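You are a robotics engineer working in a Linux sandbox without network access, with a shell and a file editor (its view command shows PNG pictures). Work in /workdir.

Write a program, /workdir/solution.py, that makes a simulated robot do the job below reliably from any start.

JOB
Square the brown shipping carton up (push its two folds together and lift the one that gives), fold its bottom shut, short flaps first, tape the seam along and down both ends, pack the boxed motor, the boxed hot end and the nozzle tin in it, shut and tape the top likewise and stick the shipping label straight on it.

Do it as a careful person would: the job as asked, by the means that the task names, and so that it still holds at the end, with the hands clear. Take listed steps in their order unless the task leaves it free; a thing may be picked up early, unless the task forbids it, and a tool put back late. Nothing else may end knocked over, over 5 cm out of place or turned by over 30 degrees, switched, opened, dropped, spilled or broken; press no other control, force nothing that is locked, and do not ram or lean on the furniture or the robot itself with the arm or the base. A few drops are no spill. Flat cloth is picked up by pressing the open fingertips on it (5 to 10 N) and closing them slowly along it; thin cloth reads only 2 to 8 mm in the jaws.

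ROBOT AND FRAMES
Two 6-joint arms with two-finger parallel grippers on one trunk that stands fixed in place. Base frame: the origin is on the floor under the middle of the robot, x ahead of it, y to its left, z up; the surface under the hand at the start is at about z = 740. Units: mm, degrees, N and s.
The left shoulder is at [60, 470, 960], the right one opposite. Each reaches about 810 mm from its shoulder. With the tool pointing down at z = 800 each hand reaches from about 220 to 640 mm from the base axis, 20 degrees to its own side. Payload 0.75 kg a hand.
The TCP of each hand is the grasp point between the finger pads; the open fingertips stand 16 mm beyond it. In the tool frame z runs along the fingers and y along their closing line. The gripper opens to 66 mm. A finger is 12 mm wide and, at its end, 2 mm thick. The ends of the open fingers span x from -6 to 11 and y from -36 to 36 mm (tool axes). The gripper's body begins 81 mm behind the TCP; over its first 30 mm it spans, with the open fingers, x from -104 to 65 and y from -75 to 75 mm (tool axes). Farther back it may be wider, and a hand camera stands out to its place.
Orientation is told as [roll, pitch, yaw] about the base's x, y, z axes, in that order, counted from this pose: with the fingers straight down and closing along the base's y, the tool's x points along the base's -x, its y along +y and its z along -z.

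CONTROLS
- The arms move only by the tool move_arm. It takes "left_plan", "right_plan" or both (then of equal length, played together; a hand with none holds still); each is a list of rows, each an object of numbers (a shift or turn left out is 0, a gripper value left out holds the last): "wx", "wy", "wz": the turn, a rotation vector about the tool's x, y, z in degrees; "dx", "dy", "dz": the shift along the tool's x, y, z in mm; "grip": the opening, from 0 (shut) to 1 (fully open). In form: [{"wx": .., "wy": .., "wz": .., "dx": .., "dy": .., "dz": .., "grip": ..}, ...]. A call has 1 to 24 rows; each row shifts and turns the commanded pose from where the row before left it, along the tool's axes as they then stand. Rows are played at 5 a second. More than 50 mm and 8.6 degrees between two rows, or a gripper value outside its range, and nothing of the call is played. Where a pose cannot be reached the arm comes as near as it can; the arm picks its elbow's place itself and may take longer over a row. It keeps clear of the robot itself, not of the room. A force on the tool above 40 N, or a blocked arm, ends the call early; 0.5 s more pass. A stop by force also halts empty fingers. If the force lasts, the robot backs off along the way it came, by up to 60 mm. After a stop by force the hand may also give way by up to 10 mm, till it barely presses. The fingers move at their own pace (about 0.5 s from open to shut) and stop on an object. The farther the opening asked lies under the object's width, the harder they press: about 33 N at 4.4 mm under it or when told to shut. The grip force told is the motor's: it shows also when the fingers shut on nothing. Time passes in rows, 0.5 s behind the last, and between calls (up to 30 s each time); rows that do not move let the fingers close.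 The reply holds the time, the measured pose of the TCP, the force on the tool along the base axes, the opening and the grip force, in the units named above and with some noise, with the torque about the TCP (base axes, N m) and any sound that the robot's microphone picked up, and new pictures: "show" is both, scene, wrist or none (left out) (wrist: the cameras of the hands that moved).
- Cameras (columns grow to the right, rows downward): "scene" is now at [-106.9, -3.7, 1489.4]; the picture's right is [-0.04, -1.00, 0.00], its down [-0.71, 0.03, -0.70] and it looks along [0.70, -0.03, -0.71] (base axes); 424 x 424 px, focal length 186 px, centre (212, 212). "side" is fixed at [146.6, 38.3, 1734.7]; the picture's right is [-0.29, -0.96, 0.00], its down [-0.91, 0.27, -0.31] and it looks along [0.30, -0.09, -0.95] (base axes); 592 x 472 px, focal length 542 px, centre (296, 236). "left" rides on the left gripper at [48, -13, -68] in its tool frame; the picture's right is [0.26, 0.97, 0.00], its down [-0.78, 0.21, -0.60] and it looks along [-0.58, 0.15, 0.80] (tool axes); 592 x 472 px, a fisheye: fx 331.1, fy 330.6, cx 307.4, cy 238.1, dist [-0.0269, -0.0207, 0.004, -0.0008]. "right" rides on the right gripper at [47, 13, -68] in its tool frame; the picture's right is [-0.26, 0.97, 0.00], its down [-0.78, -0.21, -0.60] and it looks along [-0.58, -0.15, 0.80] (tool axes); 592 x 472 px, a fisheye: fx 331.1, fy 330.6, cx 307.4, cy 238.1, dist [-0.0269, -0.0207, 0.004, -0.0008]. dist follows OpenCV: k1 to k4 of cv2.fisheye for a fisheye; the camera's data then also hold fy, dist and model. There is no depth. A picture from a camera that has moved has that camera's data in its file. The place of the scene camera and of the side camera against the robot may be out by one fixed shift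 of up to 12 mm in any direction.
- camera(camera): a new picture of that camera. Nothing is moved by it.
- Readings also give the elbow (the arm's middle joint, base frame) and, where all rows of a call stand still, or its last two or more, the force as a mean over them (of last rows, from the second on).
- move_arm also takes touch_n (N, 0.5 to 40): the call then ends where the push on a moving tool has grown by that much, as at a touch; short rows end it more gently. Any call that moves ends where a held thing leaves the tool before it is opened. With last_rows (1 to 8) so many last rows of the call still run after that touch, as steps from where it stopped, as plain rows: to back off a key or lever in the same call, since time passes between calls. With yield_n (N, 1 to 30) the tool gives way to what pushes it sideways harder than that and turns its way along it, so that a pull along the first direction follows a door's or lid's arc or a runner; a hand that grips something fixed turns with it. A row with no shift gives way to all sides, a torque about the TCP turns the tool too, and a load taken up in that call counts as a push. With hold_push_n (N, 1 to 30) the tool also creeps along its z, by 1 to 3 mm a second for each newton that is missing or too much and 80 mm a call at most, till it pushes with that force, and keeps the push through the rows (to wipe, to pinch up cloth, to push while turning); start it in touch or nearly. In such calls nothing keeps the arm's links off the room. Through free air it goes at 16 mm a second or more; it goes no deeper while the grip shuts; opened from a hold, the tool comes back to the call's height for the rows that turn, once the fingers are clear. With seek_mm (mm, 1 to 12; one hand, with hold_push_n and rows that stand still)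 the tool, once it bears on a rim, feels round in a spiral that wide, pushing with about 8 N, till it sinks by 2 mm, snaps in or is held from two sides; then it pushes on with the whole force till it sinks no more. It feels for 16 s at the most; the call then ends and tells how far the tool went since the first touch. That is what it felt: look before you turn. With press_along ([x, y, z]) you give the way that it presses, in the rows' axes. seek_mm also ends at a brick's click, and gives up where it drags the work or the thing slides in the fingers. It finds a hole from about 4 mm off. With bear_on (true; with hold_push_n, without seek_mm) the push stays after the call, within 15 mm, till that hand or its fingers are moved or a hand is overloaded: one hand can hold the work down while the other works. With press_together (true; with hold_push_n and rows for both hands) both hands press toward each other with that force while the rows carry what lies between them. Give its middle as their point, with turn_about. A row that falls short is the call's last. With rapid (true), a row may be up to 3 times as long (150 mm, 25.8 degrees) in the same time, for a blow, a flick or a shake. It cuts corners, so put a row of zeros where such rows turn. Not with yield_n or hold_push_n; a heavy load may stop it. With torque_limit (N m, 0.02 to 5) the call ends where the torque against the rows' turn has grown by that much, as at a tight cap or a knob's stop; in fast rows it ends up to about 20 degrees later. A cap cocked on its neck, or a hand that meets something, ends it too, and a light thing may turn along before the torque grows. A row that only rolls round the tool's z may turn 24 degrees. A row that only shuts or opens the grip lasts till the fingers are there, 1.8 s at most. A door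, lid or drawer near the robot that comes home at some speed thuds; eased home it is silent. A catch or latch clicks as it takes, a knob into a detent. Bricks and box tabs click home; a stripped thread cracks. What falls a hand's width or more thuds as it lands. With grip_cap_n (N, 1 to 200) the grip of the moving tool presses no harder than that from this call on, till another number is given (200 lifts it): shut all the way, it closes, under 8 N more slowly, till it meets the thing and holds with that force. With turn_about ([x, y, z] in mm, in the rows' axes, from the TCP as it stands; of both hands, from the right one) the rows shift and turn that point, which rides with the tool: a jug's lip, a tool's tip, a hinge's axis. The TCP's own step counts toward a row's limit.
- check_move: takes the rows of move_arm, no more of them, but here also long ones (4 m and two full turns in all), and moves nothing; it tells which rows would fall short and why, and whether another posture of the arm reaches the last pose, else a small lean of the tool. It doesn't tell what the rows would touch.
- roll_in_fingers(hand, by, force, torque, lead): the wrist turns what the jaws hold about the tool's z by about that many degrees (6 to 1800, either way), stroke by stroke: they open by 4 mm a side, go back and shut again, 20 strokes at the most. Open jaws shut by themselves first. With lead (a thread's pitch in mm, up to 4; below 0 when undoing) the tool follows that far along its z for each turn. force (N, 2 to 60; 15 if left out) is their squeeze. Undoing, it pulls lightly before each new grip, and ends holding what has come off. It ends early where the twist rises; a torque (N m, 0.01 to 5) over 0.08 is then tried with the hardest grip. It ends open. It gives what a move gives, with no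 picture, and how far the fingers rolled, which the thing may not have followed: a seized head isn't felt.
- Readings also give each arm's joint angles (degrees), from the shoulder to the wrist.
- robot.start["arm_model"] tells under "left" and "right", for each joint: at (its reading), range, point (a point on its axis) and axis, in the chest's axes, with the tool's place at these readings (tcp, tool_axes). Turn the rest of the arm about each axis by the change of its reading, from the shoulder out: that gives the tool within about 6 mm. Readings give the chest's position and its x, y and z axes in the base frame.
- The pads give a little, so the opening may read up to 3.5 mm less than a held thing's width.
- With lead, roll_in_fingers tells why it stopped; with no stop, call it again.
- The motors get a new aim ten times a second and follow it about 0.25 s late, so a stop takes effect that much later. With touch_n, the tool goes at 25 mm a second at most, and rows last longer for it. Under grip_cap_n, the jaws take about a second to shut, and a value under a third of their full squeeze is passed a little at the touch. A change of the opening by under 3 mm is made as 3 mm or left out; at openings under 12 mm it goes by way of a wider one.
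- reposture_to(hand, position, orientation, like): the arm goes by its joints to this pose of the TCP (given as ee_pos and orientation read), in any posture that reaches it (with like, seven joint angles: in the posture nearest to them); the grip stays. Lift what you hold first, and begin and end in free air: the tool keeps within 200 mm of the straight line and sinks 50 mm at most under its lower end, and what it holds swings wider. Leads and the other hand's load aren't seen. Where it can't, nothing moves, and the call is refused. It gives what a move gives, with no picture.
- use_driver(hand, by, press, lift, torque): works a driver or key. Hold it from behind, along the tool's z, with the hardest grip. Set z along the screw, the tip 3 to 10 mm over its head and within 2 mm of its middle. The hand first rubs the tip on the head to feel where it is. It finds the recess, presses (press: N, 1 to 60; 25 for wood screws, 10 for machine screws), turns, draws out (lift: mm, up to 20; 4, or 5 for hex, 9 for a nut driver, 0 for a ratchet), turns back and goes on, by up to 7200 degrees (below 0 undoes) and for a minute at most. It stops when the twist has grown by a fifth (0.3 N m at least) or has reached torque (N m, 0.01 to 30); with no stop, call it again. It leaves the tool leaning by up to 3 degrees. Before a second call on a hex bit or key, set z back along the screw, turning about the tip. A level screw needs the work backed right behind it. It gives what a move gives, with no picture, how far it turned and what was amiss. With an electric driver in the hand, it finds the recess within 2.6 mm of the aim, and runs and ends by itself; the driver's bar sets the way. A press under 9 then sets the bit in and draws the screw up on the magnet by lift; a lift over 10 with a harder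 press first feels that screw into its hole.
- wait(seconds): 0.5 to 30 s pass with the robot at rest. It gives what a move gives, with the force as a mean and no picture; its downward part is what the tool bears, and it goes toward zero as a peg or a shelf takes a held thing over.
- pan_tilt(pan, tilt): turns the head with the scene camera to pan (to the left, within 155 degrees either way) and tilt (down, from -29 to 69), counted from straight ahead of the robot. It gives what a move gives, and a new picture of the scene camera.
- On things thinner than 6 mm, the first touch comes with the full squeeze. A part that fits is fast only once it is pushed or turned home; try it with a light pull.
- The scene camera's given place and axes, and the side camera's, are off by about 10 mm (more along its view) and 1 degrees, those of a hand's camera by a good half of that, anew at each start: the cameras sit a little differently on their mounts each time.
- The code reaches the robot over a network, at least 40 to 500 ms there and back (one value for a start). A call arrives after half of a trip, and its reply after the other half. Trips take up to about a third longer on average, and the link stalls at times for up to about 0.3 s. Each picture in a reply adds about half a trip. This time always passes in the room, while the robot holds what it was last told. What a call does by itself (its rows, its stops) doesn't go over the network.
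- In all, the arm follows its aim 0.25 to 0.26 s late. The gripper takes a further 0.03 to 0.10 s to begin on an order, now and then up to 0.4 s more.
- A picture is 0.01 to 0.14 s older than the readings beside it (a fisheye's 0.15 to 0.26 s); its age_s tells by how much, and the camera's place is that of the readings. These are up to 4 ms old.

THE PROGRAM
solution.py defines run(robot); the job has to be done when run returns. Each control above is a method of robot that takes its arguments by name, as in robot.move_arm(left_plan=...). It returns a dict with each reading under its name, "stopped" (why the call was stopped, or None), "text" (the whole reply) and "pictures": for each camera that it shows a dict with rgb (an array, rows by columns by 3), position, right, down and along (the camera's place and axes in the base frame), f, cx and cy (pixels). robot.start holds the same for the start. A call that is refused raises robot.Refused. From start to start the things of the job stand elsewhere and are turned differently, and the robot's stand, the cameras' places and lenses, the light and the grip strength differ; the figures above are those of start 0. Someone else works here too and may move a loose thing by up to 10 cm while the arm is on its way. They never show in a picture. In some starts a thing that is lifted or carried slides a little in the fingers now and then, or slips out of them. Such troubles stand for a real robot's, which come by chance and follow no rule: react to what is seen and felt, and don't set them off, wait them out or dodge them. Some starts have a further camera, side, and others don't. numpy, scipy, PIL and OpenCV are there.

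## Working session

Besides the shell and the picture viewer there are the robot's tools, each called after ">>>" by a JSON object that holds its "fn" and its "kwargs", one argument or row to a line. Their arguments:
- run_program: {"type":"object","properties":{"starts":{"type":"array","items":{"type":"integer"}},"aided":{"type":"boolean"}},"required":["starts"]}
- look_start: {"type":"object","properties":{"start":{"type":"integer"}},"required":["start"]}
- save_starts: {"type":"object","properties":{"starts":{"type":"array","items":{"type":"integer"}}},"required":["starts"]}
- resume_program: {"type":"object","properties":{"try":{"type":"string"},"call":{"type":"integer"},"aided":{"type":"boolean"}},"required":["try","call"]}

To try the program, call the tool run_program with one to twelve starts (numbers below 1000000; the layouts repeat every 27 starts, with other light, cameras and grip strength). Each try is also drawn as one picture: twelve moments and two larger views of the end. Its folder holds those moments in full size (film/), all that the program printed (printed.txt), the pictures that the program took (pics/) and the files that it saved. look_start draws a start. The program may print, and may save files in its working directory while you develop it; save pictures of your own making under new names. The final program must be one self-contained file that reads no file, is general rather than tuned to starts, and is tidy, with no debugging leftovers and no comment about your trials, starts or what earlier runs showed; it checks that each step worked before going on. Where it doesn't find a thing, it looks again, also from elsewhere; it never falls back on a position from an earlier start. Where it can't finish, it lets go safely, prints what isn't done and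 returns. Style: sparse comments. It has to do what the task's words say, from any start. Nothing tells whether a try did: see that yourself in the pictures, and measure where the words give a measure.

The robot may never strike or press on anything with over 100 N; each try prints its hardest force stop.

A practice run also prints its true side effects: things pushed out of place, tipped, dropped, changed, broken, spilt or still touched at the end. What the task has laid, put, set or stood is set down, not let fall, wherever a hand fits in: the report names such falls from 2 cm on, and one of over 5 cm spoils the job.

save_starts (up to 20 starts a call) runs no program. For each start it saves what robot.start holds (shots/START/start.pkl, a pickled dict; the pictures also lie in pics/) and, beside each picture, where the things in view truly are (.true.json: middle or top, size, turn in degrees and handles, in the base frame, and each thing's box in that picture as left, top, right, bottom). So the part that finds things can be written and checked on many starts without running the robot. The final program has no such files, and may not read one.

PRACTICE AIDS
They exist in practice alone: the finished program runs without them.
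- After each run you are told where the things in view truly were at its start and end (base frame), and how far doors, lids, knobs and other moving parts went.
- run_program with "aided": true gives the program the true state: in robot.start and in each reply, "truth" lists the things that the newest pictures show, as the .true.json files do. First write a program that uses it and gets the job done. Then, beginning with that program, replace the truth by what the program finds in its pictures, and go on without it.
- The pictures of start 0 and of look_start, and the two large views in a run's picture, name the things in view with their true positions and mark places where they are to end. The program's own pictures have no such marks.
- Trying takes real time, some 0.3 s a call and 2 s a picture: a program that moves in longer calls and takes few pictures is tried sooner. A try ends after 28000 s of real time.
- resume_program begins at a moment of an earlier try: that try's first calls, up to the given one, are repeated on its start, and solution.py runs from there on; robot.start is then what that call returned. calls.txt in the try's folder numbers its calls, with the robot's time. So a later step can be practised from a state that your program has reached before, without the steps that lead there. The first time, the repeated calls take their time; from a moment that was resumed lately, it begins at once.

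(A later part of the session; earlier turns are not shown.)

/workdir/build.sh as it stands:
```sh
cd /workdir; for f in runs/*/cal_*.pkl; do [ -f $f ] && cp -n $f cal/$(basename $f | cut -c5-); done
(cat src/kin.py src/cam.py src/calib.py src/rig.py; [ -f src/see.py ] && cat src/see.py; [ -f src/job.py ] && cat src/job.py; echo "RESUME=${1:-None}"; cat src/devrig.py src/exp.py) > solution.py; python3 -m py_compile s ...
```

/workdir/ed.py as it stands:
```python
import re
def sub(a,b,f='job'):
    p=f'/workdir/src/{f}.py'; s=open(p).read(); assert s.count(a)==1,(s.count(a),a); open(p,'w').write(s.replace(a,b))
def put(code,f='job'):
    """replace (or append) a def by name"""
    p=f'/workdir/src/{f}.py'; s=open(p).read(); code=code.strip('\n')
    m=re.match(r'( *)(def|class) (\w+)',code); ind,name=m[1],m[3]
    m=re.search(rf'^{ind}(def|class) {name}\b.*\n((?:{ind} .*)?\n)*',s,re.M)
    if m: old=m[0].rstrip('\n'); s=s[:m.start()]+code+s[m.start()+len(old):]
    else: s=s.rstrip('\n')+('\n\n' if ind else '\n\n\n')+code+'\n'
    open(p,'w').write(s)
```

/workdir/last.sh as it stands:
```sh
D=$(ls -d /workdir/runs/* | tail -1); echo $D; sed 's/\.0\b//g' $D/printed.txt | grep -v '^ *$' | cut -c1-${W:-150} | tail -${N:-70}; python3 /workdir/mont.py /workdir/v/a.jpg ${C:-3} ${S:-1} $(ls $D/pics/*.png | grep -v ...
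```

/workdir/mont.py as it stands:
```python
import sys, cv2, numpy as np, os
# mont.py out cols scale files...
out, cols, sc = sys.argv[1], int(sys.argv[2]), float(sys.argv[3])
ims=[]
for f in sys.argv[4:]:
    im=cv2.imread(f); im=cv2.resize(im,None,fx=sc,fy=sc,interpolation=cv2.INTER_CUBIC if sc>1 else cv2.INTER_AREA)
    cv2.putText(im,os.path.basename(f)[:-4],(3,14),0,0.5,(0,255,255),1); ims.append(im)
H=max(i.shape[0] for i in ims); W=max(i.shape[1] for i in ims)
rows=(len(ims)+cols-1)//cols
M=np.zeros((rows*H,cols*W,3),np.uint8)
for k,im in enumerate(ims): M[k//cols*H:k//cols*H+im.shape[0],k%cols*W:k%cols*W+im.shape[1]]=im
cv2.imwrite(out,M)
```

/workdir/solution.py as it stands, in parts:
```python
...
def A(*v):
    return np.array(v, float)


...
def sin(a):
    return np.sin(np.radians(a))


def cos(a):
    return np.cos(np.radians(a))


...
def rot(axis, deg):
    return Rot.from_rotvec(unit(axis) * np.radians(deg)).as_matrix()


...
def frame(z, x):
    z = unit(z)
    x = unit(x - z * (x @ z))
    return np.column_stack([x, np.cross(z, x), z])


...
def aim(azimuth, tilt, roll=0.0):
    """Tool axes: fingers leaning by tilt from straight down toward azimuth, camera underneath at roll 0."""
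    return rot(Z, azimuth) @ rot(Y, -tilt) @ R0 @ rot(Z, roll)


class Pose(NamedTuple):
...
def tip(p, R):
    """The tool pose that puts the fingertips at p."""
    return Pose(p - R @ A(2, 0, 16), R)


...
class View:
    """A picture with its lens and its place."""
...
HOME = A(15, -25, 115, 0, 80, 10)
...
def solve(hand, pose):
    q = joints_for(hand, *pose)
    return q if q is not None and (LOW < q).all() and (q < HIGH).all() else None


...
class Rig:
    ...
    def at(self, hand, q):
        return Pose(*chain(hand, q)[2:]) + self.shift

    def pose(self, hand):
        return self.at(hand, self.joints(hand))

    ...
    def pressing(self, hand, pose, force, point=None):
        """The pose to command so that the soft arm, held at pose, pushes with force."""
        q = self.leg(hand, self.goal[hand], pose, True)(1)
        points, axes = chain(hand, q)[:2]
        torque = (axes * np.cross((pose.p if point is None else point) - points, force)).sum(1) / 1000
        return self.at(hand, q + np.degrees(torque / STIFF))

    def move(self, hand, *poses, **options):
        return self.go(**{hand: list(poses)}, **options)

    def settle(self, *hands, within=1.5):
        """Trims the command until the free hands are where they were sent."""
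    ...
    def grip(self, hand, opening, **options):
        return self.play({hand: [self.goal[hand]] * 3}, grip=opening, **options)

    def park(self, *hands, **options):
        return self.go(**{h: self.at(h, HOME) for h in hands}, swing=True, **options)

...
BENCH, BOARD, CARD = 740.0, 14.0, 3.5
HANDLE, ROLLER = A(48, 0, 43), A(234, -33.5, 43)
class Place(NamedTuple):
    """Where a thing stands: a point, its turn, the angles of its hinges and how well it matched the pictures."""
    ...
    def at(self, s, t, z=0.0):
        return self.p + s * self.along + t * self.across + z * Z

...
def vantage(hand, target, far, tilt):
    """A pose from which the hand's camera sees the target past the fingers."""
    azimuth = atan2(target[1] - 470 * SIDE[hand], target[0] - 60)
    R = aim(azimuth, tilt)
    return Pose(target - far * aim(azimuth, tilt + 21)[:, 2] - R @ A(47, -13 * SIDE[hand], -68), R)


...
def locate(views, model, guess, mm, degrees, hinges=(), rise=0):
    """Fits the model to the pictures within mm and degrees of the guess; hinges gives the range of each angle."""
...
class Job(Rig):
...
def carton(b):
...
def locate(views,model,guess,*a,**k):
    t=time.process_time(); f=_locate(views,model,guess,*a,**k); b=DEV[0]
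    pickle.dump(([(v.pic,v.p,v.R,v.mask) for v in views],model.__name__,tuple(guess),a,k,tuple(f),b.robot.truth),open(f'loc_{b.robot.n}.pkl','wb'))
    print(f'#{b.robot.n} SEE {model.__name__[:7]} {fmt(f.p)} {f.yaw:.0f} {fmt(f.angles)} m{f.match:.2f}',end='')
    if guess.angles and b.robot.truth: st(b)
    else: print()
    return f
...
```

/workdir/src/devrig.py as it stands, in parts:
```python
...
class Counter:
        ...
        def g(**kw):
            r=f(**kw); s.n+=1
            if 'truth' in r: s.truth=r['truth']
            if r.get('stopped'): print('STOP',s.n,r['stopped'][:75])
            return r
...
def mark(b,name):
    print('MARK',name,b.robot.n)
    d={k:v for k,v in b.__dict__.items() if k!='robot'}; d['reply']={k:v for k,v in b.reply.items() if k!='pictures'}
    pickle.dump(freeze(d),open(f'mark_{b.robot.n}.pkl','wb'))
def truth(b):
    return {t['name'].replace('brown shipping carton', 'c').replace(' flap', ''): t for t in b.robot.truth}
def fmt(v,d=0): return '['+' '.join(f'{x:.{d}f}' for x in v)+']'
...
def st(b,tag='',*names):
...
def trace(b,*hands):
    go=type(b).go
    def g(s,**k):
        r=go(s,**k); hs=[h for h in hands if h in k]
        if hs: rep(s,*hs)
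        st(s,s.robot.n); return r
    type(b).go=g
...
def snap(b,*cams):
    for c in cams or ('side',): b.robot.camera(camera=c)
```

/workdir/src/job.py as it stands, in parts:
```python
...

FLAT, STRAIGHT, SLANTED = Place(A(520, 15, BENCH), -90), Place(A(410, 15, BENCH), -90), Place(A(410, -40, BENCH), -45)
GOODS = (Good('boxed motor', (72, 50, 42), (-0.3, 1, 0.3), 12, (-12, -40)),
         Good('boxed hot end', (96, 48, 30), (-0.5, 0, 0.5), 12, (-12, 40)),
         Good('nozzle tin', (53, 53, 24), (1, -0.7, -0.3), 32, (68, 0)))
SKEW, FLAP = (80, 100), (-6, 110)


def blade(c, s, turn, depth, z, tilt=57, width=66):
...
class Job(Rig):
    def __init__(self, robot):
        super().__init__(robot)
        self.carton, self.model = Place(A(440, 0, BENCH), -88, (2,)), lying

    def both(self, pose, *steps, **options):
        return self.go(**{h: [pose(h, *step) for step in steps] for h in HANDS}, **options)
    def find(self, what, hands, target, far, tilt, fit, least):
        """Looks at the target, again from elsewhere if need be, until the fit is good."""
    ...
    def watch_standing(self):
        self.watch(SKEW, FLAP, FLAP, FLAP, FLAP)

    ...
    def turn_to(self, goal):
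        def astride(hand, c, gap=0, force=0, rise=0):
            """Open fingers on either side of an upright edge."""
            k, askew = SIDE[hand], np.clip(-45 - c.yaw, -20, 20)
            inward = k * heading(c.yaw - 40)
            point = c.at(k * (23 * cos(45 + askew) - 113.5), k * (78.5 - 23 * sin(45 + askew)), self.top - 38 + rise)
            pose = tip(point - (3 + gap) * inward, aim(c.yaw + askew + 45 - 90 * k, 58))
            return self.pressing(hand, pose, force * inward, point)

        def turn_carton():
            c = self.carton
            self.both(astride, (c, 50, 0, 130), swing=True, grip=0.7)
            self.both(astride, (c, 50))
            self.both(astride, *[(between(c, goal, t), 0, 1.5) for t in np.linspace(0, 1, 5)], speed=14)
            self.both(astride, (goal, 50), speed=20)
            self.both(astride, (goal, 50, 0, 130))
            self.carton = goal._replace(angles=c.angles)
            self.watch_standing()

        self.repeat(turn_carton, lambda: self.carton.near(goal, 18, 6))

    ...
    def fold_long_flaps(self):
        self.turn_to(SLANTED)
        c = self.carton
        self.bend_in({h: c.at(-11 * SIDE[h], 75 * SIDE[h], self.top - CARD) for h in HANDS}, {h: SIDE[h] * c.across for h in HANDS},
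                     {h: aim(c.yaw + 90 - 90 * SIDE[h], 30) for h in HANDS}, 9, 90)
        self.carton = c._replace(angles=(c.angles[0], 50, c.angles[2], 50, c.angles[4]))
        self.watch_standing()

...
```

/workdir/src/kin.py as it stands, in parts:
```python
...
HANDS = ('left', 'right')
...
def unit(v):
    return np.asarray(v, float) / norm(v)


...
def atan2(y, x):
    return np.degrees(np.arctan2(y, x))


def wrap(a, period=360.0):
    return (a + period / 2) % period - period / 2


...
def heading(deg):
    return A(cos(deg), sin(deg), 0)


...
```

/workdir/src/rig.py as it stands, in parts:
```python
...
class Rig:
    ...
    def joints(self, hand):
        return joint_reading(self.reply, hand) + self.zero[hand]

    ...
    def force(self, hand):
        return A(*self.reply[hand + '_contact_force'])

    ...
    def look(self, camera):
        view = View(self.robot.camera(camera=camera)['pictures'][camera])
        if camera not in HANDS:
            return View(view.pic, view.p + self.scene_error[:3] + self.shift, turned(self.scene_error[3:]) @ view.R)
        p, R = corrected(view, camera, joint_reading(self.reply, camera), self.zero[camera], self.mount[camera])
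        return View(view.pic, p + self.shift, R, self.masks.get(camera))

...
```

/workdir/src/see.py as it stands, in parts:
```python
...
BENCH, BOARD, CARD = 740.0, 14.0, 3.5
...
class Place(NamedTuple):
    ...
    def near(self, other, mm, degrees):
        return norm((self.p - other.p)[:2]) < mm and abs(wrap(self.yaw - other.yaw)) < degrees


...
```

>>> {"fn": "resume_program", "kwargs": {
  "try": "080_start0",
  "call": 65,
  "aided": true
}}

```text
start 0: the program ran to its end; ended at 209 s after 41 calls; force stops 0; side effects: none; picture: runs/081_start0/film.png
truly, at the start (base frame, mm): brown shipping carton middle [442.0, 99.0, 742.0], turned -83.0 degrees; boxed motor middle [524.0, 314.0, 775.0], turned -95.0 degrees; brown shipping carton inside top [398.0, 94.0, 818.0], turned -83.0 degrees; boxed hot end middle [433.0, 330.0, 769.0], turned -104.0 degrees; nozzle tin middle [344.0, 342.0, 766.0], turned -100.0 degrees; shipping label middle [396.0, -428.0, 829.0], turned -93.0 degrees; brown shipping carton back bottom flap middle [373.0, -61.0, 751.0], turned to 0.0 degrees (shut 90.0, open 0.0); brown shipping carton back wall middle [461.0, -50.0, 751.0], turned to 178.0 degrees (shut 90.0, open 0.0); brown shipping carton front bottom flap middle [354.0, 88.0, 742.0], turned to 0.0 degrees (shut 90.0, open 0.0); brown shipping carton left bottom flap middle [354.0, 123.0, 748.0], turned to 0.0 degrees (shut 90.0, open 0.0); brown shipping carton back top flap middle [550.0, -38.0, 751.0], turned to 0.0 degrees (shut 90.0, open 0.0); red tape gun middle [466.0, -283.0, 783.0], turned -1.0 degrees; order board middle [435.0, 330.0, 747.0], turned -100.0 degrees; brown shipping carton left wall middle [438.0, 134.0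, 748.0], turned to 2.0 degrees (shut 90.0, open 0.0); brown shipping carton front top flap middle [531.0, 110.0, 742.0], turned to 0.0 degrees (shut 90.0, open 0.0); brown shipping carton left top flap middle [522.0, 145.0, 748.0], turned to 0.0 degrees (shut 90.0, open 0.0)
truly, at the end (base frame, mm): brown shipping carton middle [353.0, -99.0, 866.0], turned -42.0 degrees; boxed motor middle [524.0, 314.0, 775.0], turned -95.0 degrees; brown shipping carton inside top [405.0, -42.0, 911.0], turned -42.0 degrees; boxed hot end middle [433.0, 330.0, 769.0], turned -104.0 degrees; nozzle tin middle [344.0, 342.0, 766.0], turned -100.0 degrees; shipping label middle [396.0, -428.0, 829.0], turned -93.0 degrees; brown shipping carton front bottom flap middle [372.0, -78.0, 943.0], turned to 47.4 degrees (shut 90.0, open 0.0); brown shipping carton left bottom flap middle [351.0, 4.0, 914.0], turned to 88.7 degrees (shut 90.0, open 0.0); brown shipping carton back bottom flap middle [442.0, -10.0, 943.0], turned to 46.7 degrees (shut 90.0, open 0.0); brown shipping carton left wall middle [324.0, 31.0, 866.0], turned to 87.4 degrees (shut 90.0, open 0.0); brown shipping carton right bottom flap middle [463.0, -92.0, 914.0], turned to 88.6 degrees (shut 90.0, open 0.0); brown shipping carton back wall middle [461.0, 11.0, 866.0], turned to 92.6 degrees (shut 90.0, open 0.0); brown shipping carton right wall middle [490.0, -119.0, 866.0], turned to 87.4 degrees (shut 90.0, open 0.0); brown shipping carton left top flap middle [324.0, 32.0, 782.0], turned to -1.3 degrees (shut 90.0, open 0.0); brown shipping carton front top flap middle [353.0, -99.0, 778.0], turned to 0.3 degrees (shut 90.0, open 0.0); brown shipping carton back top flap middle [461.0, 10.0, 778.0], turned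 to 1.0 degrees (shut 90.0, open 0.0)
truly, parts that move: brown shipping carton back bottom flap turns from 90 (shut) to 0 (open) degrees: 0 at the start, -0.8 to 90.3 on the way, 46.7 at the end; brown shipping carton back wall turns from 90 (shut) to 0 (open) degrees: 178 at the start, 45 to 178 on the way, 92.6 at the end; brown shipping carton front bottom flap turns from 90 (shut) to 0 (open) degrees: 0 at the start, -1.5 to 90.3 on the way, 47.4 at the end; brown shipping carton left bottom flap turns from 90 (shut) to 0 (open) degrees: 0 at the start, -0.3 to 155.5 on the way, 88.7 at the end; brown shipping carton back top flap turns from 90 (shut) to 0 (open) degrees: 0 at the start, -0.6 to 1.7 on the way, 1 at the end; brown shipping carton left wall turns from 90 (shut) to 0 (open) degrees: 2 at the start, 2 to 135 on the way, 87.4 at the end; brown shipping carton front top flap turns from 90 (shut) to 0 (open) degrees: 0 at the start, -0.5 to 1.7 on the way, 0.3 at the end; brown shipping carton left top flap turns from 90 (shut) to 0 (open) degrees: 0 at the start, -1.3 to 0 on the way, -1.3 at the end
0] e[0 1 -2][0 0 0] F[5 -4 2] q[41 26 68 27 59 -5] w29.9
#90 r at[362 -109 1022] e[2 -1 -0][-0 0 0] F[2 1 4] q[36 10 92 38 65 -119] w29.6
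 T 90 lb=83 rb=82 a=87 c[405 -42 866] l-45/0 hz-1.00
#92 l at[397 -13 937] e[4 0 17][-2 -0 1] F[-0 4 19] q[49 29 79 29 43 -3] w29.3
#92 r at[410 -61 938] e[4 -1 14][2 -0 -1] F[-0 -4 17] q[38 27 83 41 59 -123] w29.3
 T 92 bb=90 fb=90 lb=90 rb=90 a=89 c[398 -46 866] l-36/0 hz-1.00
#93 l at[417 0 1035] e[3 2 -8][0 0 1] F[1 -1 -5] q[46 26 65 23 59 3] w29.9
#93 r at[393 -73 1038] e[0 0 -4][-0 1 -0] F[1 1 -5] q[38 19 76 36 71 -113] w29.6
 T 93 bb=47 fb=48 lb=89 rb=89 a=88 c[398 -46 866] l-36/0 hz-1.00
#94 l at[308 129 1091] e[-0 3 -6][1 0 -0] F[6 -8 3] q[54 -0 85 1 76 -3] w66.1
#94 r at[297 -194 1094] e[1 -1 -3][-0 0 -0] F[6 6 4] q[49 -12 97 1 75 -3] w65.8
 T 94 bb=47 fb=48 lb=89 rb=89 a=88 c[398 -46 866] l-36/-0 hz-1.00
#97 SEE upside_ [395 -41 740] -35 [89 50 92 47 92] m0.35 T  bb=47 fb=48 lb=89 rb=89 a=88 c[398 -46 866] l-36/-0 hz-1.00
#98 l at[340 133 1023] e[-2 3 1][-0 -0 -0] F[4 -2 2] q[31 -1 115 67 52 -98] w46.1
#98 r at[448 -214 1018] e[0 -1 -4][-0 0 -0] F[2 0 3] q[13 12 100 63 69 -102] w46.7
 T 98 bb=47 fb=48 lb=89 rb=89 a=88 c[398 -46 866] l-36/0 hz-1.00
#99 l at[339 133 890] e[-3 3 -1][-0 0 0] F[2 0 2] q[31 15 126 90 47 -131] w46.1
#99 r at[445 -214 892] e[-3 -1 -0][0 0 0] F[1 0 3] q[13 24 109 72 61 -124] w46.7
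 T 99 bb=47 fb=48 lb=89 rb=89 a=88 c[398 -46 866] l-36/0 hz-1.00
#100 l at[379 87 890] e[-3 3 -3][0 0 -0] F[-8 5 3] q[34 23 111 85 46 -122] w46.1
#100 r at[434 -168 891] e[2 -4 -2][-0 0 -1] F[3 1 -2] q[20 24 109 76 56 -122] w46.7
 T 100 bb=47 fb=47 lb=89 rb=89 a=87 c[408 -44 866] l-42/-0 hz-1.00
#101 l at[377 140 886] e[-4 2 -6][0 0 -0] F[6 -5 -6] q[27 19 118 84 50 -127] w46.1
#101 r at[439 -219 888] e[-0 -1 -3][-0 1 0] F[8 2 -5] q[12 23 111 72 60 -125] w46.7
 T 101 bb=47 fb=47 lb=89 rb=89 a=87 c[407 -44 866] l-42/-0 hz-1.00
#102 l at[379 141 1017] e[-1 3 -5][0 1 -0] F[1 -2 -5] q[27 5 109 66 56 -98] w46.1
#102 r at[439 -220 1020] e[-0 -2 -2][-0 1 -0] F[1 -0 -4] q[12 10 102 62 69 -102] w46.7
 T 102 bb=47 fb=47 lb=89 rb=89 a=87 c[407 -44 866] l-42/-0 hz-1.00
#103 l at[315 125 1094] e[0 2 -2][0 -0 0] F[1 0 -5] q[53 1 83 0 76 -2] w66.1
#103 r at[303 -195 1096] e[2 -0 -0][-0 0 0] F[1 0 -5] q[48 -11 96 1 76 -3] w65.8
 T 103 bb=47 fb=47 lb=89 rb=89 a=87 c[407 -44 866] l-42/-0 hz-1.00
#106 SEE upside_ [405 -40 740] -41 [89 51 90 47 92] m0.42 T  bb=47 fb=47 lb=89 rb=89 a=87 c[407 -44 866] l-42/-0 hz-1.00
MARK end 106
```

```bash
cd /workdir; for r in 064 065 066 067; do echo "== $r"; awk '/^def exp\(b\)/{p=1} p' runs/${r}_start0/solution.py; done; cut -c1-170 runs/066_start0/printed.txt | head -50
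```

```text
== 064
def exp(b):
    c,l,w,h,a=carton(b); az=atan2(l[1],l[0]); l=heading(az); w=np.cross(Z,l); c[2]=919.5; d=-l
    def g(s,z,n): return held(c+s*d+z*Z+4*w,gunframe(d,n),49)
    for s in (-108,-92,-76,-60):
        b.go(right=g(s,-30,8),speed=8); rep(b,'right'); st(b,s); logq(b); gunstate(b)
        b.go(right=[g(-135,-30,8),g(-165,15,8)],speed=15); b.look('side'); logq(b)
        b.go(right=g(-135,-30,8),speed=15)
== 065
def exp(b):
    b.look('scene')
    c,l,w,h,a=carton(b); az=atan2(l[1],l[0]); l=heading(az); w=np.cross(Z,l); c[2]=919.5; d=-l
    def g(s,z,n): return held(c+s*d+z*Z+4*w,gunframe(d,n),49)
    def to(*a,pic=0):
        b.go(right=[g(*x) for x in a],speed=10); rep(b,'right'); st(b,a[-1])
        if pic: b.look('side'); b.look('scene')
    gunstate(b)
    to((-135,35,8),(-70,35,8),pic=1)
    to((-70,-5,0))
    side=tip(c+58*w,aim(az-55,55))
    b.go(left=[b.pose('left')+30*Z,side+30*Z],grip=.3); b.go(left=side-15*Z,speed=10)
    to((-40,-5,0),(-10,5,0),(20,12,10),(50,19,20),pic=1)
    to((60,35,20),(60,30,45),(60,18,45),(60,35,20),(90,35,20),pic=1)
    to((90,55,20),(130,55,20),pic=1)
== 066
def exp(b):
    c,l,w,h,a=carton(b); az=atan2(l[1],l[0]); l=heading(az); w=np.cross(Z,l); c[2]=919.5; d=-l; t=49
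    def g(s,z,n,fs=0,fz=0,y=4): P=c+s*d+z*Z+y*w; return b.pressing('right',held(P,gunframe(d,n),t),fs*d-fz*Z,P)
    def to(*a,pic=0):
        k=held(A(0,0,0),np.eye(3),t); roller=-k.p@k.R
        b.go(right=[g(*x) for x in a],speed=10); p,R=b.pose('right'); print(a[-1],fmt(np.array([d,w,Z])@(p+R@roller-c),1),fmt(b.force('right')),b.width('right'))
        if pic: b.look('side'); b.look('scene'); st(b)
    to((95,30,0),(95,12.5,0,0,16)); t=25; to((95,12.5,0,0,16)); gunstate(b)
    to((65,12.5,0,0,10)); to((65,25,0),(35,25,0),(35,12.5,0,0,10)); to((35,25,0),(-40,25,0,0,0,22),(-40,12.5,0,0,10,22),(-20,12.5,0,0,10,22))
    to((-20,35,0),(-130,35,20),pic=1); gunstate(b)
    to((100,30,0),(150,20,-15),(150,-10,-35))
    for f in (0,3,5.5): to((126,-10,-55,-f))
    to((126,-55,-55,-5.5)); gunstate(b); st(b)
    to((126,-55,-55),(155,-55,-20),(150,40,0),(-130,40,20),pic=1)
== 067
def exp(b):
    c,l,w,h,a=carton(b); az=atan2(l[1],l[0]); l=heading(az); w=np.cross(Z,l); c[2]=919.5; d=-l; t=22
    def g(s,z,n,y=4): return held(c+s*d+z*Z+y*w,gunframe(d,n),t)
    rep(b,'right')
    b.go(right=[g(160,-70,-50),g(160,-50,-10)]); b.look('side'); b.go(right=[g(160,-40,0,-110),g(100,20,0,-150),g(-230,20,0,-170)]); b.go(left=b.pose('left')+60*Z,grip=1); b.look('side')
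    b.go(left=tip(c+175*d,aim(az,35)),swing=True); b.look('left')
    b.look('scene'); st(b)
(95, 12.5, 0, 0, 16) [84.7 0.5 12.6] [5 6 20] 22.0
(95, 12.5, 0, 0, 16) [87.3 -5.7 4.9] [3 7 10] 22.0
 gun h [-46.6 -7.1 -23.2] t 21.2 skew 1.1
(65, 12.5, 0, 0, 10) [66.8 -4.1 3.6] [5 10 2] 22.0
(35, 12.5, 0, 0, 10) [29.3 -1.6 4.5] [3 5 9] 22.0
(-20, 12.5, 0, 0, 10, 22) [-28.3 14.3 5.4] [-4 -7 1] 21.8
(-130, 35, 20) [-135.0 1.0 36.9] [-10 -3 -7] 21.8
 T  bb=90 fb=90 lb=90 rb=90 a=87 c[415 -37 866] l-49/-0 hz-1.00
 gun h [-44.6 -6.3 -29.0] t 22.2 skew 0.9
(150, -10, -35) [155.8 4.4 -5.7] [-2 -18 -8] 21.8
(126, -10, -55, 0) [131.6 4.8 -6.4] [-1 -21 -6] 21.8
(126, -10, -55, -3) [121.2 6.6 -4.4] [-1 6 -1] 21.8
(126, -10, -55, -5.5) [112.8 6.9 -5.6] [-3 8 -1] 22.6
(126, -55, -55, -5.5) [109.2 7.4 -46.0] [-4 6 0] 22.9
 gun h [-41.0 -9.1 -21.0] t 22.9 skew 5.7
 T  bb=90 fb=90 lb=90 rb=90 a=87 c[414 -38 866] l-49/-0 hz-1.00
STOP 251 stopped in row 9 (right hand): the force on the tool passed its limit at 40 N (t
(-130, 40, 20) [129.4 -0.7 -89.1] [-0 -16 -5] 22.9
 T  bb=90 fb=90 lb=90 rb=90 a=87 c[414 -38 866] l-49/-0 hz-1.00
MARK end 253
```

```bash
cd /workdir && cat >> src/job.py <<'E'

    # ------------------------------------------------------------ taping

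    def take_gun(self):
        self.gun = self.find('tape gun', ['right'], self.gun.at(95, 0, 50), 300, 0,
                             lambda views, k: locate(views, gun_shape, self.gun, 120, 30 + 70 * k), 0.33)
        R = aim(self.gun.yaw, 42, 180)
        take = Pose(self.gun.at(*HANDLE) + 12 * R[:, 2], R)
        self.move('right', take + 130 * Z, swing=True, grip=0.72)
        self.move('right', take + 30 * Z)
        self.settle('right')
        self.move('right', take, speed=10)
        self.grip('right', 0)
        self.move('right', take + 40 * Z, speed=8)
        self.move('right', take + 280 * Z, speed=20)
        self.reach, self.droop = (self.gun.at(*ROLLER) - take.p - R @ PIVOT) @ rot(Z, self.gun.yaw), 50
        return take

    def roller(self, s, z, lean, forward=0, down=0, droop=None):
        """The right hand's pose with the gun's roller s along the seam and z above it, pressing with these forces."""
        way, point = -self.carton.along, self.carton.at(-s, 0, self.top + z)
        G = frame(np.cross(Z, way), way * sin(lean) - Z * cos(lean))
        R = G @ aim(0, droop or self.droop, 180)
        return self.pressing('right', Pose(point - G @ self.reach - R @ PIVOT, R), forward * way - down * Z, point)

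    def gauge_gun(self):
        """Sees how the gun has settled in the fingers."""
        p, R = self.pose('right')
        pivot, G = p + R @ PIVOT, R @ aim(0, self.droop, 180).T
        self.move('left', vantage('left', pivot + 80 * G[:, 0], 280, 45), swing=True, grip=1, rest=2)
        W = G @ rot(X, 90)
        views = [View(v.pic, (v.p - pivot) @ W, W.T @ v.R, v.mask) for v in map(self.look, ('left', 'right', 'scene'))]
        found = locate(views, held_gun_shape, Place((self.reach + HANDLE - ROLLER) @ rot(X, 90), 0), 21, 25, rise=1)
        print(found, self.reach, found.p @ rot(Z, found.yaw) @ rot(X, -90) + ROLLER - HANDLE, self.droop - found.yaw)

    def run_tape(self):
        c, end = self.carton, 110 + CARD + 12

        def roll(*steps, speed=8):
            self.move('right', *[self.roller(*step) for step in steps], speed=speed)

        def hold(s, t, turn, tilt, rise, force=0):
            return self.pressing('left', tip(c.at(s, t, self.top + rise), aim(c.yaw + turn, tilt)), -force * Z)

        astride, beside = (-50, 0, 0, 35), (0, 58, -55, 55)
        self.move('left', hold(*astride, 100), swing=True, grip=0.85)
        self.move('left', hold(*astride, 60))
        self.settle('left')
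        self.move('left', hold(*astride, 20, 10), hold(*astride, 0, 20), speed=6)
        roll((-end - 25, -52, 8), speed=15)
        self.settle('right')
        roll((-end, -52, 8, 5.5), (-end, 0, 8, 5.5), (-end + 6, 14, 4, 3), speed=6)
        roll((-103, 12, 0, 0, 10), (-55, 12, -8, 0, 14))
        self.move('left', hold(*astride, 30), hold(*beside, 30), grip=0.3, speed=20)
        self.move('left', hold(*beside, 0, 15), speed=10)
        roll((0, 12, -10, 0, 16), (60, 12, -10, 0, 16, 22))
        self.droop = 22
        roll((100, 12, -15, 0, 10), (110, 12, -45, 0, 6), (end + 12, 10, -55, 0, 4), (end + 8, -8, -55))
        roll((end, -8, -55, -5.5), (end, -58, -55, -5.5), (end + 30, -55, -45), speed=6)
        roll((end + 45, -40, -10), (end + 45, 40, 0), speed=15)
        self.move('left', hold(*beside, 70))
        self.park('left')
        roll((-100, 50, 0), speed=25)

    def put_gun_back(self, take):
        self.move('right', take + 250 * Z, swing=True, speed=25)
        self.move('right', take + 45 * Z, speed=25)
        self.move('right', take + Z, speed=6)
        self.grip('right', 0.72)
        self.move('right', take + 130 * Z, speed=25)
E
cat > /tmp/e.py <<'E'
from ed import *
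sub("SKEW, FLAP = (80, 100), (-6, 110)\n","SKEW, FLAP = (80, 100), (-6, 110)\nPIVOT = A(3, 0, 10)\n")
sub("-88, (2,)), lying\n","-88, (2,)), lying\n        self.gun, self.reach, self.droop = Place(A(380, -295, BENCH), 0), None, None\n")
E
PYTHONPATH=. python3 /tmp/e.py
grep -A6 "^def gunstate" runs/066_start0/solution.py; awk '/^def exp\(b\)/{p=1} p' runs/068_start0/solution.py; python3 - <<'E'
import json,glob
for f in glob.glob('/workdir/shots/0/pics/*scene*.true.json'):
    for t in json.load(open(f)):
        if 'gun' in t['name'] or 'label' in t['name'] or 'tin' in t['name']: print(t)
E
```

```text
def gunstate(b):
    T=truth(b)
    if 'red tape gun' not in T: return print(' gun ?')
    g=T['red tape gun']; p,R=b.pose('right'); c=(A(*g['centre'])-p)@R
    if not g.get('handles'): return print(' gun c',fmt(c,1))
    h=(A(*g['handles'][0])-p)@R; v=c-h
    print(' gun h',fmt(h,1),'t %.1f skew %.1f'%(atan2(v[2],v[0]),atan2(v[1],np.hypot(v[0],v[2]))+10))
def exp(b):
    G=rot(Z,-1); take=held(A(372,-298,783)+G@A(242,-26,0),G)
    b.go(right=b.aimed('right')+A(130,-150,0))
    b.go(right=take+280*Z,swing=True,speed=25); b.go(right=take+50*Z); b.settle('right'); b.look('scene'); gunstate(b)
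    b.go(right=take+1*Z,speed=8); rep(b,'right'); st(b,'','red tape gun'); b.grip('right',.7); b.go(right=take+150*Z,left=b.pose('left')+100*Z); b.park(*HANDS); b.look('scene'); st(b,'','red tape gun')
    mark(b,'free')
    L=A(396,-428,829); u=heading(-3); v=np.cross(Z,u)
    k=Pose(L-48*u-30*v,aim(52,80,90)); back=k-70*k.R[:,2]
    b.go(right=back+100*Z,swing=True,grip=.35); b.go(right=back); b.settle('right'); rep(b,'right'); b.look('right'); b.look('side')Traceback (most recent call last):
  File "<stdin>", line 4, in <module>
TypeError: string indices must be integers, not 'str'
```

```bash
cd /workdir && cat >> src/devrig.py <<'E'
def gunstate(b):
    T=truth(b); g=T.get('red tape gun')
    if not g or not g.get('handles'): return print(' gun ?')
    p,R=b.pose('right'); h=A(*g['handles'][0]); v=A(*g['centre'])-h
    G=Rot.align_vectors([unit(v),-R[:,1]],[unit(A(93.7,16.6,0)),Y],weights=[1000,1])[0].as_matrix()
    P=h+G@A(234,-33.5,0); u=v@R; o=f" gun t{atan2(u[2],u[0]):.0f} sk{atan2(u[1],np.hypot(u[0],u[2]))+10:.0f} reach{fmt((P-p-R@PIVOT)@G)} F{fmt(b.force('right'))} q3={b.joints('right')[2]:.0f}"
    try:
        c,l,w,hh,a=carton(b); l=heading(b.carton.yaw+wrap(atan2(l[1],l[0])-b.carton.yaw,180)); o+=f" swz{fmt(np.array([-l,np.cross(Z,l),Z])@(P-c-54*Z))}"
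    except Exception: pass
    print(o,end='')
E
python3 - <<'E'
import sys; sys.path.insert(0,'/workdir')
from ed import *
sub("        st(s,s.robot.n); return r","        if 'gun' in hands and 'right' in k: gunstate(s)\n        st(s,s.robot.n); return r",'devrig')
E
cat > src/exp.py <<'E'
def exp(b):
    b.take=b.take_gun(); b.look('scene'); gunstate(b)
    b.move('right',b.roller(-215,10,0),swing=True,speed=25); gunstate(b)
    b.gauge_gun(); mark(b,'gun')
    trace(b,'gun','left')
    b.run_tape(); snap(b,'side','scene')
    b.put_gun_back(b.take); b.park(*HANDS); b.watch_standing(); snap(b)
E
sh build.sh "('081_start0',106)"; python3 dry.py run_tape
```

```text
 gun ?
 gun ?
FAIL Trouble('the left hand cannot reach [ 501.  -50. 1118.]') ['exp:1090', 'gauge_gun:938', 'move:406', 'go:372', 'leg:392', 'reach:388']
dry ok
```

```bash
cd /workdir && sed -i 's/pivot + 80 \* G\[:, 0\], 280, 45/pivot + 90 * G[:, 0], 320, 60/' src/job.py && cat > src/exp.py <<'E'
def exp(b):
    b.take=b.take_gun(); b.look('scene'); gunstate(b)
    b.move('right',b.roller(-190,80,0),swing=True,speed=25); gunstate(b)
    b.gauge_gun(); mark(b,'gun')
    trace(b,'gun','left')
    b.run_tape(); snap(b,'side','scene')
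    b.put_gun_back(b.take); b.park(*HANDS); b.watch_standing(); snap(b)
E
sed -i 's/roll((-end - 25, -52, 8), speed=15)/roll((-end - 60, -20, 0), (-end - 25, -52, 8), speed=15)/' src/job.py
sh build.sh "('081_start0',106)"; python3 dry.py run_tape
```

```text
 gun ?
FAIL Trouble('the right hand cannot reach [ 579. -180. 1178.]') ['exp:1089', 'roller:932', 'pressing:400', 'leg:392', 'reach:388']
dry ok
```

```bash
cd /workdir && cat > t30.py <<'E'
import solution as S, pickle, numpy as np
from solution import *
b=Job.__new__(Job); b.shift=np.zeros(3); b.goal={h:HOME for h in HANDS}
b.reach=ROLLER-HANDLE-aim(0,42,180)@(12*Z+PIVOT); print(b.reach)
pts=[(-150,55,0,50),(-170,10,4,50),(-150,-52,8,50),(-125,12,8,50),(-55,12,-8,50),(0,12,-10,50),(60,12,-10,22),(137,10,-55,22),(125,-58,-55,22),(170,40,0,22)]
for model in (upside_down,upright):
  b.model=model
  for p,yaw in (((410,-40),-45),((425,-30),-45),((400,-55),-45),((410,-40),-39),((410,-40),-51)):
    b.carton=Place(A(*p,740),yaw); o=''
    for s,z,n,t in pts:
        b.droop=t
        try: q=solve('right',b.roller(s,z,n)); o+=f' {q[2]:4.0f}/{q[4]:3.0f}'
        except Trouble: o+='      ---'
    print(p,yaw,o)
E
python3 t30.py
```

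```text
[169.05 -33.5   14.34]
(410, -40) -45    51/ 69   60/ 62   73/ 52   63/ 61   69/ 56   67/ 59   94/ 24   61/ 62   70/ 60   84/ 31
(425, -30) -45    43/ 72   52/ 65   67/ 54   56/ 63   63/ 58   61/ 60   91/ 23   56/ 61   66/ 59   80/ 30
(400, -55) -45    58/ 67   65/ 61   78/ 51   68/ 60   75/ 54   73/ 57   99/ 24   67/ 63   75/ 61   88/ 31
(410, -40) -39    40/ 74   48/ 69   63/ 58   53/ 67   68/ 56   68/ 56   97/ 16   75/ 57   83/ 56   89/ 24
(410, -40) -51    60/ 65   69/ 57   81/ 47   71/ 56   70/ 57   65/ 62   91/ 31   41/ 69   54/ 66   78/ 38
(410, -40) -45    70/ 54   74/ 49   82/ 41   77/ 48   83/ 43   81/ 46  103/ 21   67/ 61   72/ 61   94/ 26
(425, -30) -45    63/ 56   68/ 51   77/ 43   71/ 50   77/ 44   75/ 47   99/ 20   62/ 60   68/ 59   90/ 25
(400, -55) -45    75/ 52   79/ 48   87/ 40   81/ 48   87/ 41   86/ 44  107/ 22   72/ 62   77/ 62   98/ 26
(410, -40) -39    62/ 58   64/ 55   73/ 47   69/ 54   81/ 42   82/ 43  106/ 14   80/ 57   84/ 57   99/ 19
(410, -40) -51    76/ 50   82/ 44   90/ 35   84/ 44   83/ 44   79/ 49   99/ 29   49/ 67   57/ 65   88/ 33
```

```bash
cd /workdir && cat > t30.py <<'E'
import solution as S, pickle, numpy as np
from solution import *
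b=Job.__new__(Job); b.shift=np.zeros(3); b.goal={h:HOME for h in HANDS}
b.reach=ROLLER-HANDLE-aim(0,42,180)@(12*Z+PIVOT)
pts=[(-170,40,0),(-150,-52,8),(-125,12,8),(-55,12,-8),(60,12,-10),(137,10,-55),(125,-58,-55),(170,40,0)]
for p in ((410,-40),(380,-40)):
 for yaw in (-50,-44,-38,-32):
  o=''
  for t in (22,30,36,42,50):
    Q=[]
    for model in (upside_down,upright):
      b.model=model; b.carton=Place(A(*p,740),yaw); b.droop=t
      for s,z,n in pts:
        try: Q.append(solve('right',b.roller(s,z,n)))
        except Trouble: Q.append(np.zeros(6))
    Q=np.array(Q); o+=f' | t{t} {Q[[0,1,2,3,4],2].min():3.0f} {Q[5,2]:3.0f} q5 {Q[:,4].min():2.0f} q46 {np.abs(Q[:,[3,5]]).max():3.0f}'
  print(p,yaw,o)
E
python3 t30.py
```

```text
(410, -40) -50  | t22  92  45 q5 11 q46 130 | t30  84   0 q5  0 q46  97 | t36  77   0 q5  0 q46  71 | t42  70   0 q5  0 q46  47 | t50  58   0 q5  0 q46  35
(410, -40) -44  | t22  88  63 q5  5 q46 157 | t30  80  50 q5  9 q46  90 | t36  73  35 q5 19 q46  75 | t42  65   0 q5  0 q46  69 | t50  52   0 q5  0 q46  38
(410, -40) -38  | t22  80  77 q5  7 q46 136 | t30  72  67 q5 10 q46  88 | t36  65  58 q5 19 q46  80 | t42  56  46 q5 29 q46  73 | t50  39   0 q5  0 q46  66
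(410, -40) -32  | t22  72  89 q5  6 q46 142 | t30  63  81 q5 10 q46  95 | t36  54  73 q5 20 q46  86 | t42  43  65 q5 29 q46  78 | t50   0  51 q5  0 q46  69
(380, -40) -50  | t22  94  45 q5 12 q46 137 | t30  87   0 q5  0 q46 105 | t36  81   0 q5  0 q46  72 | t42  74   0 q5  0 q46  48 | t50  62   0 q5  0 q46  39
(380, -40) -44  | t22  95  63 q5  8 q46 139 | t30  87  49 q5 10 q46  96 | t36  81  33 q5 19 q46  74 | t42  74   0 q5  0 q46  69 | t50  62   0 q5  0 q46  38
(380, -40) -38  | t22  88  77 q5  6 q46 162 | t30  80  66 q5  8 q46  91 | t36  73  57 q5 18 q46  79 | t42  66  45 q5 27 q46  72 | t50  53   0 q5  0 q46  65
(380, -40) -32  | t22  80  88 q5 10 q46 127 | t30  72  80 q5 12 q46  92 | t36  65  72 q5 19 q46  84 | t42  56  64 q5 28 q46  76 | t50  40  49 q5 41 q46  68
```

```bash
cd /workdir && cat > /tmp/e.py <<'E'
from ed import *
sub("Place(A(410, -40, BENCH), -45)\n","Place(A(403, -40, BENCH), -45)\nTAPING = Place(A(395, -44, BENCH), -36)\n")
sub("""> 40)
        self.turn_to(SLANTED)""","""> 40)
        self.turn_to(TAPING)""")
sub("near(goal, 18, 6)","near(goal, 16, 4.5)")
sub("""        roll((0, 12, -10, 0, 16), (60, 12, -10, 0, 16, 22))
        self.droop = 22
        roll((100, 12, -15, 0, 10),""","""        roll((100, 12, -15, 0, 12),""")
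put('''    def roller(self, point, way, lean, forward=0, down=0):
        """The right hand's pose with the gun's roller at the point, headed that way and pressing with these forces."""
        G = frame(np.cross(Z, way), way * sin(lean) - Z * cos(lean))
        R = G @ aim(0, self.droop, 180)
        return self.pressing('right', Pose(point - G @ self.reach - R @ PIVOT, R), forward * way - down * Z, point)
''')
sub('''    def gauge_gun(self):''','''    def seat_gun(self):
        """Stands the gun on its roller and turns the fingers on the handle to the angle that reaches the whole seam."""
        point, way = self.gun.at(100, 10, BOARD + 12), heading(110)
        self.move('right', self.roller(point + 170 * Z, way, -10), swing=True, speed=25)
        self.move('right', self.roller(point + 20 * Z, way, -10), speed=25)
        for self.droop in (self.droop, 34):
            self.move('right', self.roller(point, way, -10, 0, 12), speed=8)
        self.move('right', self.roller(point + 220 * Z, way, -10), speed=25)
        self.move('right', self.roller(self.carton.at(160, 0, self.top + 55), -self.carton.along, 0), swing=True, speed=25)
        self.gauge_gun()

    def gauge_gun(self):''')
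sub("*[self.roller(*step) for step in steps]","*[self.roller(c.at(-s, 0, self.top + z), -c.along, *more) for s, z, *more in steps]")
sub("(-end - 60, -20, 0), (-end - 25","(-end - 35, 0, 0), (-end - 25")
E
PYTHONPATH=. python3 /tmp/e.py
cat > src/exp.py <<'E'
def exp(b):
    b.turn_to(TAPING)
    b.take=b.take_gun(); b.look('scene'); gunstate(b)
    b.seat_gun(); gunstate(b); mark(b,'gun')
    trace(b,'gun','left')
    b.run_tape(); snap(b,'side','scene')
    b.put_gun_back(b.take); b.park(*HANDS); b.watch_standing(); snap(b)
E
sh build.sh "('081_start0',106)"; python3 dry.py run_tape
```

```text
 gun ?
Place(p=array([-16.95,  14.34,   0.  ]), yaw=0, angles=(), match=1) [169.05 -33.5   14.34] [169.05 -33.5   14.34] 34
 gun ?
run_tape:965 left [348 -10 1034] [65 20 73 -19 57 35]
run_tape:966 left [348 -10 994] [65 21 80 -21 50 38]
run_tape:968 left [342 5 896] [65 26 88 -24 42 43]
run_tape:973 left [429 15 960] [38 28 84 62 48 -89]
run_tape:974 left [424 21 901] [38 33 87 65 46 -94]
run_tape:978 left [429 15 1000] [38 26 80 57 51 -82]
run_tape:979 left [313 402 1051] [15 -25 115 0 80 10]
dry ok
```

>>> {"fn": "resume_program", "kwargs": {
  "try": "081_start0",
  "call": 106,
  "aided": true
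}}

```text
start 0: the program ran to its end; ended at 374 s after 73 calls; force stops 0; side effects: none; picture: runs/082_start0/film.png
truly, at the start (base frame, mm): brown shipping carton middle [442.0, 99.0, 742.0], turned -83.0 degrees; boxed motor middle [524.0, 314.0, 775.0], turned -95.0 degrees; brown shipping carton inside top [398.0, 94.0, 818.0], turned -83.0 degrees; boxed hot end middle [433.0, 330.0, 769.0], turned -104.0 degrees; nozzle tin middle [344.0, 342.0, 766.0], turned -100.0 degrees; shipping label middle [396.0, -428.0, 829.0], turned -93.0 degrees; brown shipping carton back bottom flap middle [373.0, -61.0, 751.0], turned to 0.0 degrees (shut 90.0, open 0.0); brown shipping carton back wall middle [461.0, -50.0, 751.0], turned to 178.0 degrees (shut 90.0, open 0.0); brown shipping carton front bottom flap middle [354.0, 88.0, 742.0], turned to 0.0 degrees (shut 90.0, open 0.0); brown shipping carton left bottom flap middle [354.0, 123.0, 748.0], turned to 0.0 degrees (shut 90.0, open 0.0); brown shipping carton back top flap middle [550.0, -38.0, 751.0], turned to 0.0 degrees (shut 90.0, open 0.0); red tape gun middle [466.0, -283.0, 783.0], turned -1.0 degrees; order board middle [435.0, 330.0, 747.0], turned -100.0 degrees; brown shipping carton left wall middle [438.0, 134.0, 748.0], turned to 2.0 degrees (shut 90.0, open 0.0); brown shipping carton front top flap middle [531.0, 110.0, 742.0], turned to 0.0 degrees (shut 90.0, open 0.0); brown shipping carton left top flap middle [522.0, 145.0, 748.0], turned to 0.0 degrees (shut 90.0, open 0.0)
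truly, at the end (base frame, mm): brown shipping carton middle [353.0, -114.0, 866.0], turned -36.0 degrees; boxed motor middle [524.0, 314.0, 775.0], turned -95.0 degrees; brown shipping carton inside top [398.0, -52.0, 911.0], turned -36.0 degrees; boxed hot end middle [433.0, 330.0, 769.0], turned -104.0 degrees; nozzle tin middle [344.0, 342.0, 766.0], turned -100.0 degrees; shipping label middle [396.0, -428.0, 829.0], turned -93.0 degrees; brown shipping carton left bottom flap middle [337.0, -6.0, 913.0], turned to 89.9 degrees (shut 90.0, open 0.0); brown shipping carton front bottom flap middle [376.0, -83.0, 917.0], turned to 90.2 degrees (shut 90.0, open 0.0); brown shipping carton back bottom flap middle [416.0, -17.0, 917.0], turned to 90.2 degrees (shut 90.0, open 0.0); brown shipping carton left wall middle [305.0, 15.0, 866.0], turned to 92.4 degrees (shut 90.0, open 0.0); brown shipping carton right bottom flap middle [455.0, -95.0, 913.0], turned to 89.9 degrees (shut 90.0, open 0.0); brown shipping carton back wall middle [438.0, 14.0, 866.0], turned to 87.6 degrees (shut 90.0, open 0.0); brown shipping carton right wall middle [487.0, -116.0, 866.0], turned to 92.4 degrees (shut 90.0, open 0.0); brown shipping carton left top flap middle [305.0, 16.0, 782.0], turned to -1.3 degrees (shut 90.0, open 0.0); brown shipping carton front top flap middle [354.0, -114.0, 778.0], turned to 1.4 degrees (shut 90.0, open 0.0); brown shipping carton back top flap middle [438.0, 14.0, 778.0], turned to 0.0 degrees (shut 90.0, open 0.0)
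truly, parts that move: brown shipping carton back bottom flap turns from 90 (shut) to 0 (open) degrees: 0 at the start, -0.8 to 90.3 on the way, 90.2 at the end; brown shipping carton back wall turns from 90 (shut) to 0 (open) degrees: 178 at the start, 87.6 to 178 on the way, 87.6 at the end; brown shipping carton front bottom flap turns from 90 (shut) to 0 (open) degrees: 0 at the start, -1.5 to 90.4 on the way, 90.2 at the end; brown shipping carton left bottom flap turns from 90 (shut) to 0 (open) degrees: 0 at the start, -0.3 to 155.5 on the way, 89.9 at the end; brown shipping carton back top flap turns from 90 (shut) to 0 (open) degrees: 0 at the start, -0.6 to 1.7 on the way, 0 at the end; brown shipping carton left wall turns from 90 (shut) to 0 (open) degrees: 2 at the start, 2 to 92.4 on the way, 92.4 at the end; brown shipping carton front top flap turns from 90 (shut) to 0 (open) degrees: 0 at the start, -0.5 to 3.2 on the way, 1.4 at the end; brown shipping carton left top flap turns from 90 (shut) to 0 (open) degrees: 0 at the start, -1.3 to 0 on the way, -1.3 at the end
 0 0] q3=82 swz[-149 -18 -52] T 147 bb=90 fb=90 ft=3 lb=90 rb=90 a=87 c[389 -48 866] l-36/-0 hz-1.00
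 gun t27 sk1 reach[165 -30 11] F[14 7 -1] q3=78 swz[-84 -7 23] T 152 bb=90 fb=90 ft=3 lb=90 rb=90 a=87 c[389 -48 866] l-36/-0 hz-1.00
 gun t27 sk1 reach[167 -29 10] F[7 4 10] q3=89 swz[-58 -23 13] T 153 bb=90 fb=90 ft=3 lb=90 rb=90 a=87 c[389 -48 866] l-36/-0 hz-1.00
#154 l at[423 20 960] e[0 2 -0][0 -0 0] F[-8 6 1] q[38 26 87 63 46 -90] w19.4
 T 154 bb=90 fb=90 lb=90 rb=90 a=87 c[391 -46 866] l-36/-0 hz-1.00
#155 l at[422 19 930] e[5 -6 29][-3 -2 0] F[1 1 20] q[38 29 89 68 44 -97] w19.4
 T 155 bb=90 fb=90 lb=90 rb=90 a=87 c[391 -46 866] l-36/-0 hz-1.00
 gun t24 sk-0 reach[169 -26 4] F[-1 3 -2] q3=70 swz[139 -20 4] T 158 bb=90 fb=90 lb=90 rb=90 a=87 c[391 -46 866] l-36/-0 hz-1.00
 gun t24 sk6 reach[168 -26 4] F[0 3 -8] q3=75 swz[183 -21 -61] T 160 bb=90 fb=90 lb=90 rb=90 a=92 c[396 -50 866] l-36/-0 hz-1.00
 gun t28 sk2 reach[165 -28 5] F[2 2 -9] q3=81 swz[183 -11 46] T 161 bb=90 fb=90 lb=90 rb=90 a=92 c[396 -50 866] l-36/-0 hz-1.00
#162 l at[423 21 995] e[1 2 -5][1 0 0] F[1 -1 -6] q[38 24 83 58 49 -82] w19.4
 T 162 bb=90 fb=90 lb=90 rb=90 a=92 c[396 -50 866] l-36/-0 hz-1.00
#163 l at[312 404 1046] e[-1 2 -6][0 0 0] F[6 -2 2] q[15 -25 116 -0 79 10] w19.4
 T 163 bb=90 fb=90 lb=90 rb=90 a=92 c[396 -50 866] l-36/-0 hz-1.00
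 gun t28 sk2 reach[168 -28 10] F[-11 -5 -10] q3=75 swz[-92 -11 60] T 164 bb=90 fb=90 lb=90 rb=90 a=92 c[396 -50 866] l-36/0 hz-1.00
 gun t30 sk1 reach[169 -37 12] F[9 5 -3] q3=116 swz[-336 -107 133] T 168 bb=90 fb=90 lb=90 rb=90 a=92 c[396 -50 866] l-36/-0 hz-1.00
 gun t31 sk1 reach[167 -38 12] F[1 2 -1] q3=133 swz[-333 -114 -68] T 169 bb=90 fb=90 rb=90 a=92 c[396 -50 866] l-36/-0 hz-1.00
 gun t42 sk1 reach[166 -38 12] F[-8 -5 8] q3=133 swz[-341 -111 -137] T 170 bb=90 fb=90 rb=90 a=92 c[396 -50 866] l-36/-0 hz-1.00
 gun t42 sk2 reach[167 -40 -115] F[1 -0 -6] q3=129 swz[-340 -111 -136] T 172 bb=90 fb=90 lb=90 rb=90 a=92 c[396 -50 866] l-36/-0 hz-1.00
#174 l at[310 405 1045] e[-3 3 -6][0 1 0] F[2 -1 -1] q[15 -25 116 -0 80 10] w19.4
 gun t170 sk13 reach[323 -104 261] F[0 1 -5] q3=115 swz[-237 -6 -135] T 174 fb=90 lb=90 rb=90 a=92 c[396 -50 866] l-36/-0 hz-1.00
#175 l at[296 125 1094] e[-2 -0 -3][0 0 -0] F[-4 6 -3] q[55 -1 86 1 76 -2] w66.1
 gun ?
 T 175 bb=90 fb=90 lb=90 rb=90 a=92 c[396 -50 866] l-36/-0 hz-1.00
#178 SEE upside_ [394 -46 740] -35 [94 95 97 95 109] m0.37 T  bb=90 fb=90 lb=90 rb=90 a=92 c[396 -50 866] l-36/-0 hz-1.00
MARK end 179
```

```bash
cd /workdir && head -12 $(ls -d runs/* | tail -1)/printed.txt; N=0 C=3 P=9 sh last.sh
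```

```text
#115 SEE upside_ [389 -41 740] -35 [89 51 91 47 92] m0.34 T  bb=47 fb=47 lb=89 rb=89 a=87 c[392 -45 866] l-36/-0 hz-1.00
#118 SEE gun_sha [376 -294 740] 0 [] m0.61
 gun t43 sk1 reach[166 -36 11] F[1 0 -10] q3=112 swz[-340 -104 125]#140 SEE held_gu [-21 3 -1] 8 [] m0.39
Place(p=array([-21.45,   2.74,  -0.9 ]), yaw=np.float64(8.423128032585579), angles=(), match=np.float64(0.3888678827436619)) [169.05 -33.5   14.34] [165.18 -32.6    5.85] 25.57687196741442
 gun t25 sk0 reach[166 -28 12] F[-7 -2 -6] q3=66 swz[-160 -21 54]MARK gun 140
#141 l at[340 -7 1031] e[-2 1 -3][-0 -0 -0] F[-4 10 -3] q[66 18 76 -20 56 37] w56.0
 T 141 bb=47 fb=47 lb=89 rb=89 a=87 c[392 -45 866] l-36/-0 hz-1.00
#142 l at[340 -6 992] e[-2 2 -2][0 0 -0] F[0 -1 3] q[66 19 82 -22 50 40] w56.0
 T 142 bb=47 fb=47 lb=89 rb=89 a=87 c[392 -45 866] l-36/-0 hz-1.00
#146 l at[339 -6 932] e[4 -13 36][-4 -3 -1] F[-1 -4 30] q[66 23 88 -27 41 47] w55.4
 T 146 bb=90 fb=90 ft=3 lb=90 rb=90 a=87 c[389 -48 866] l-36/-0 hz-1.00
 gun t26 sk0 reach[165 -30 13] F[0 0 0] q3=82 swz[-149 -18 -52] T 147 bb=90 fb=90 ft=3 lb=90 rb=90 a=87 c[389 -48 866] l-36/-0 hz-1.00
/workdir/runs/082_start0
```

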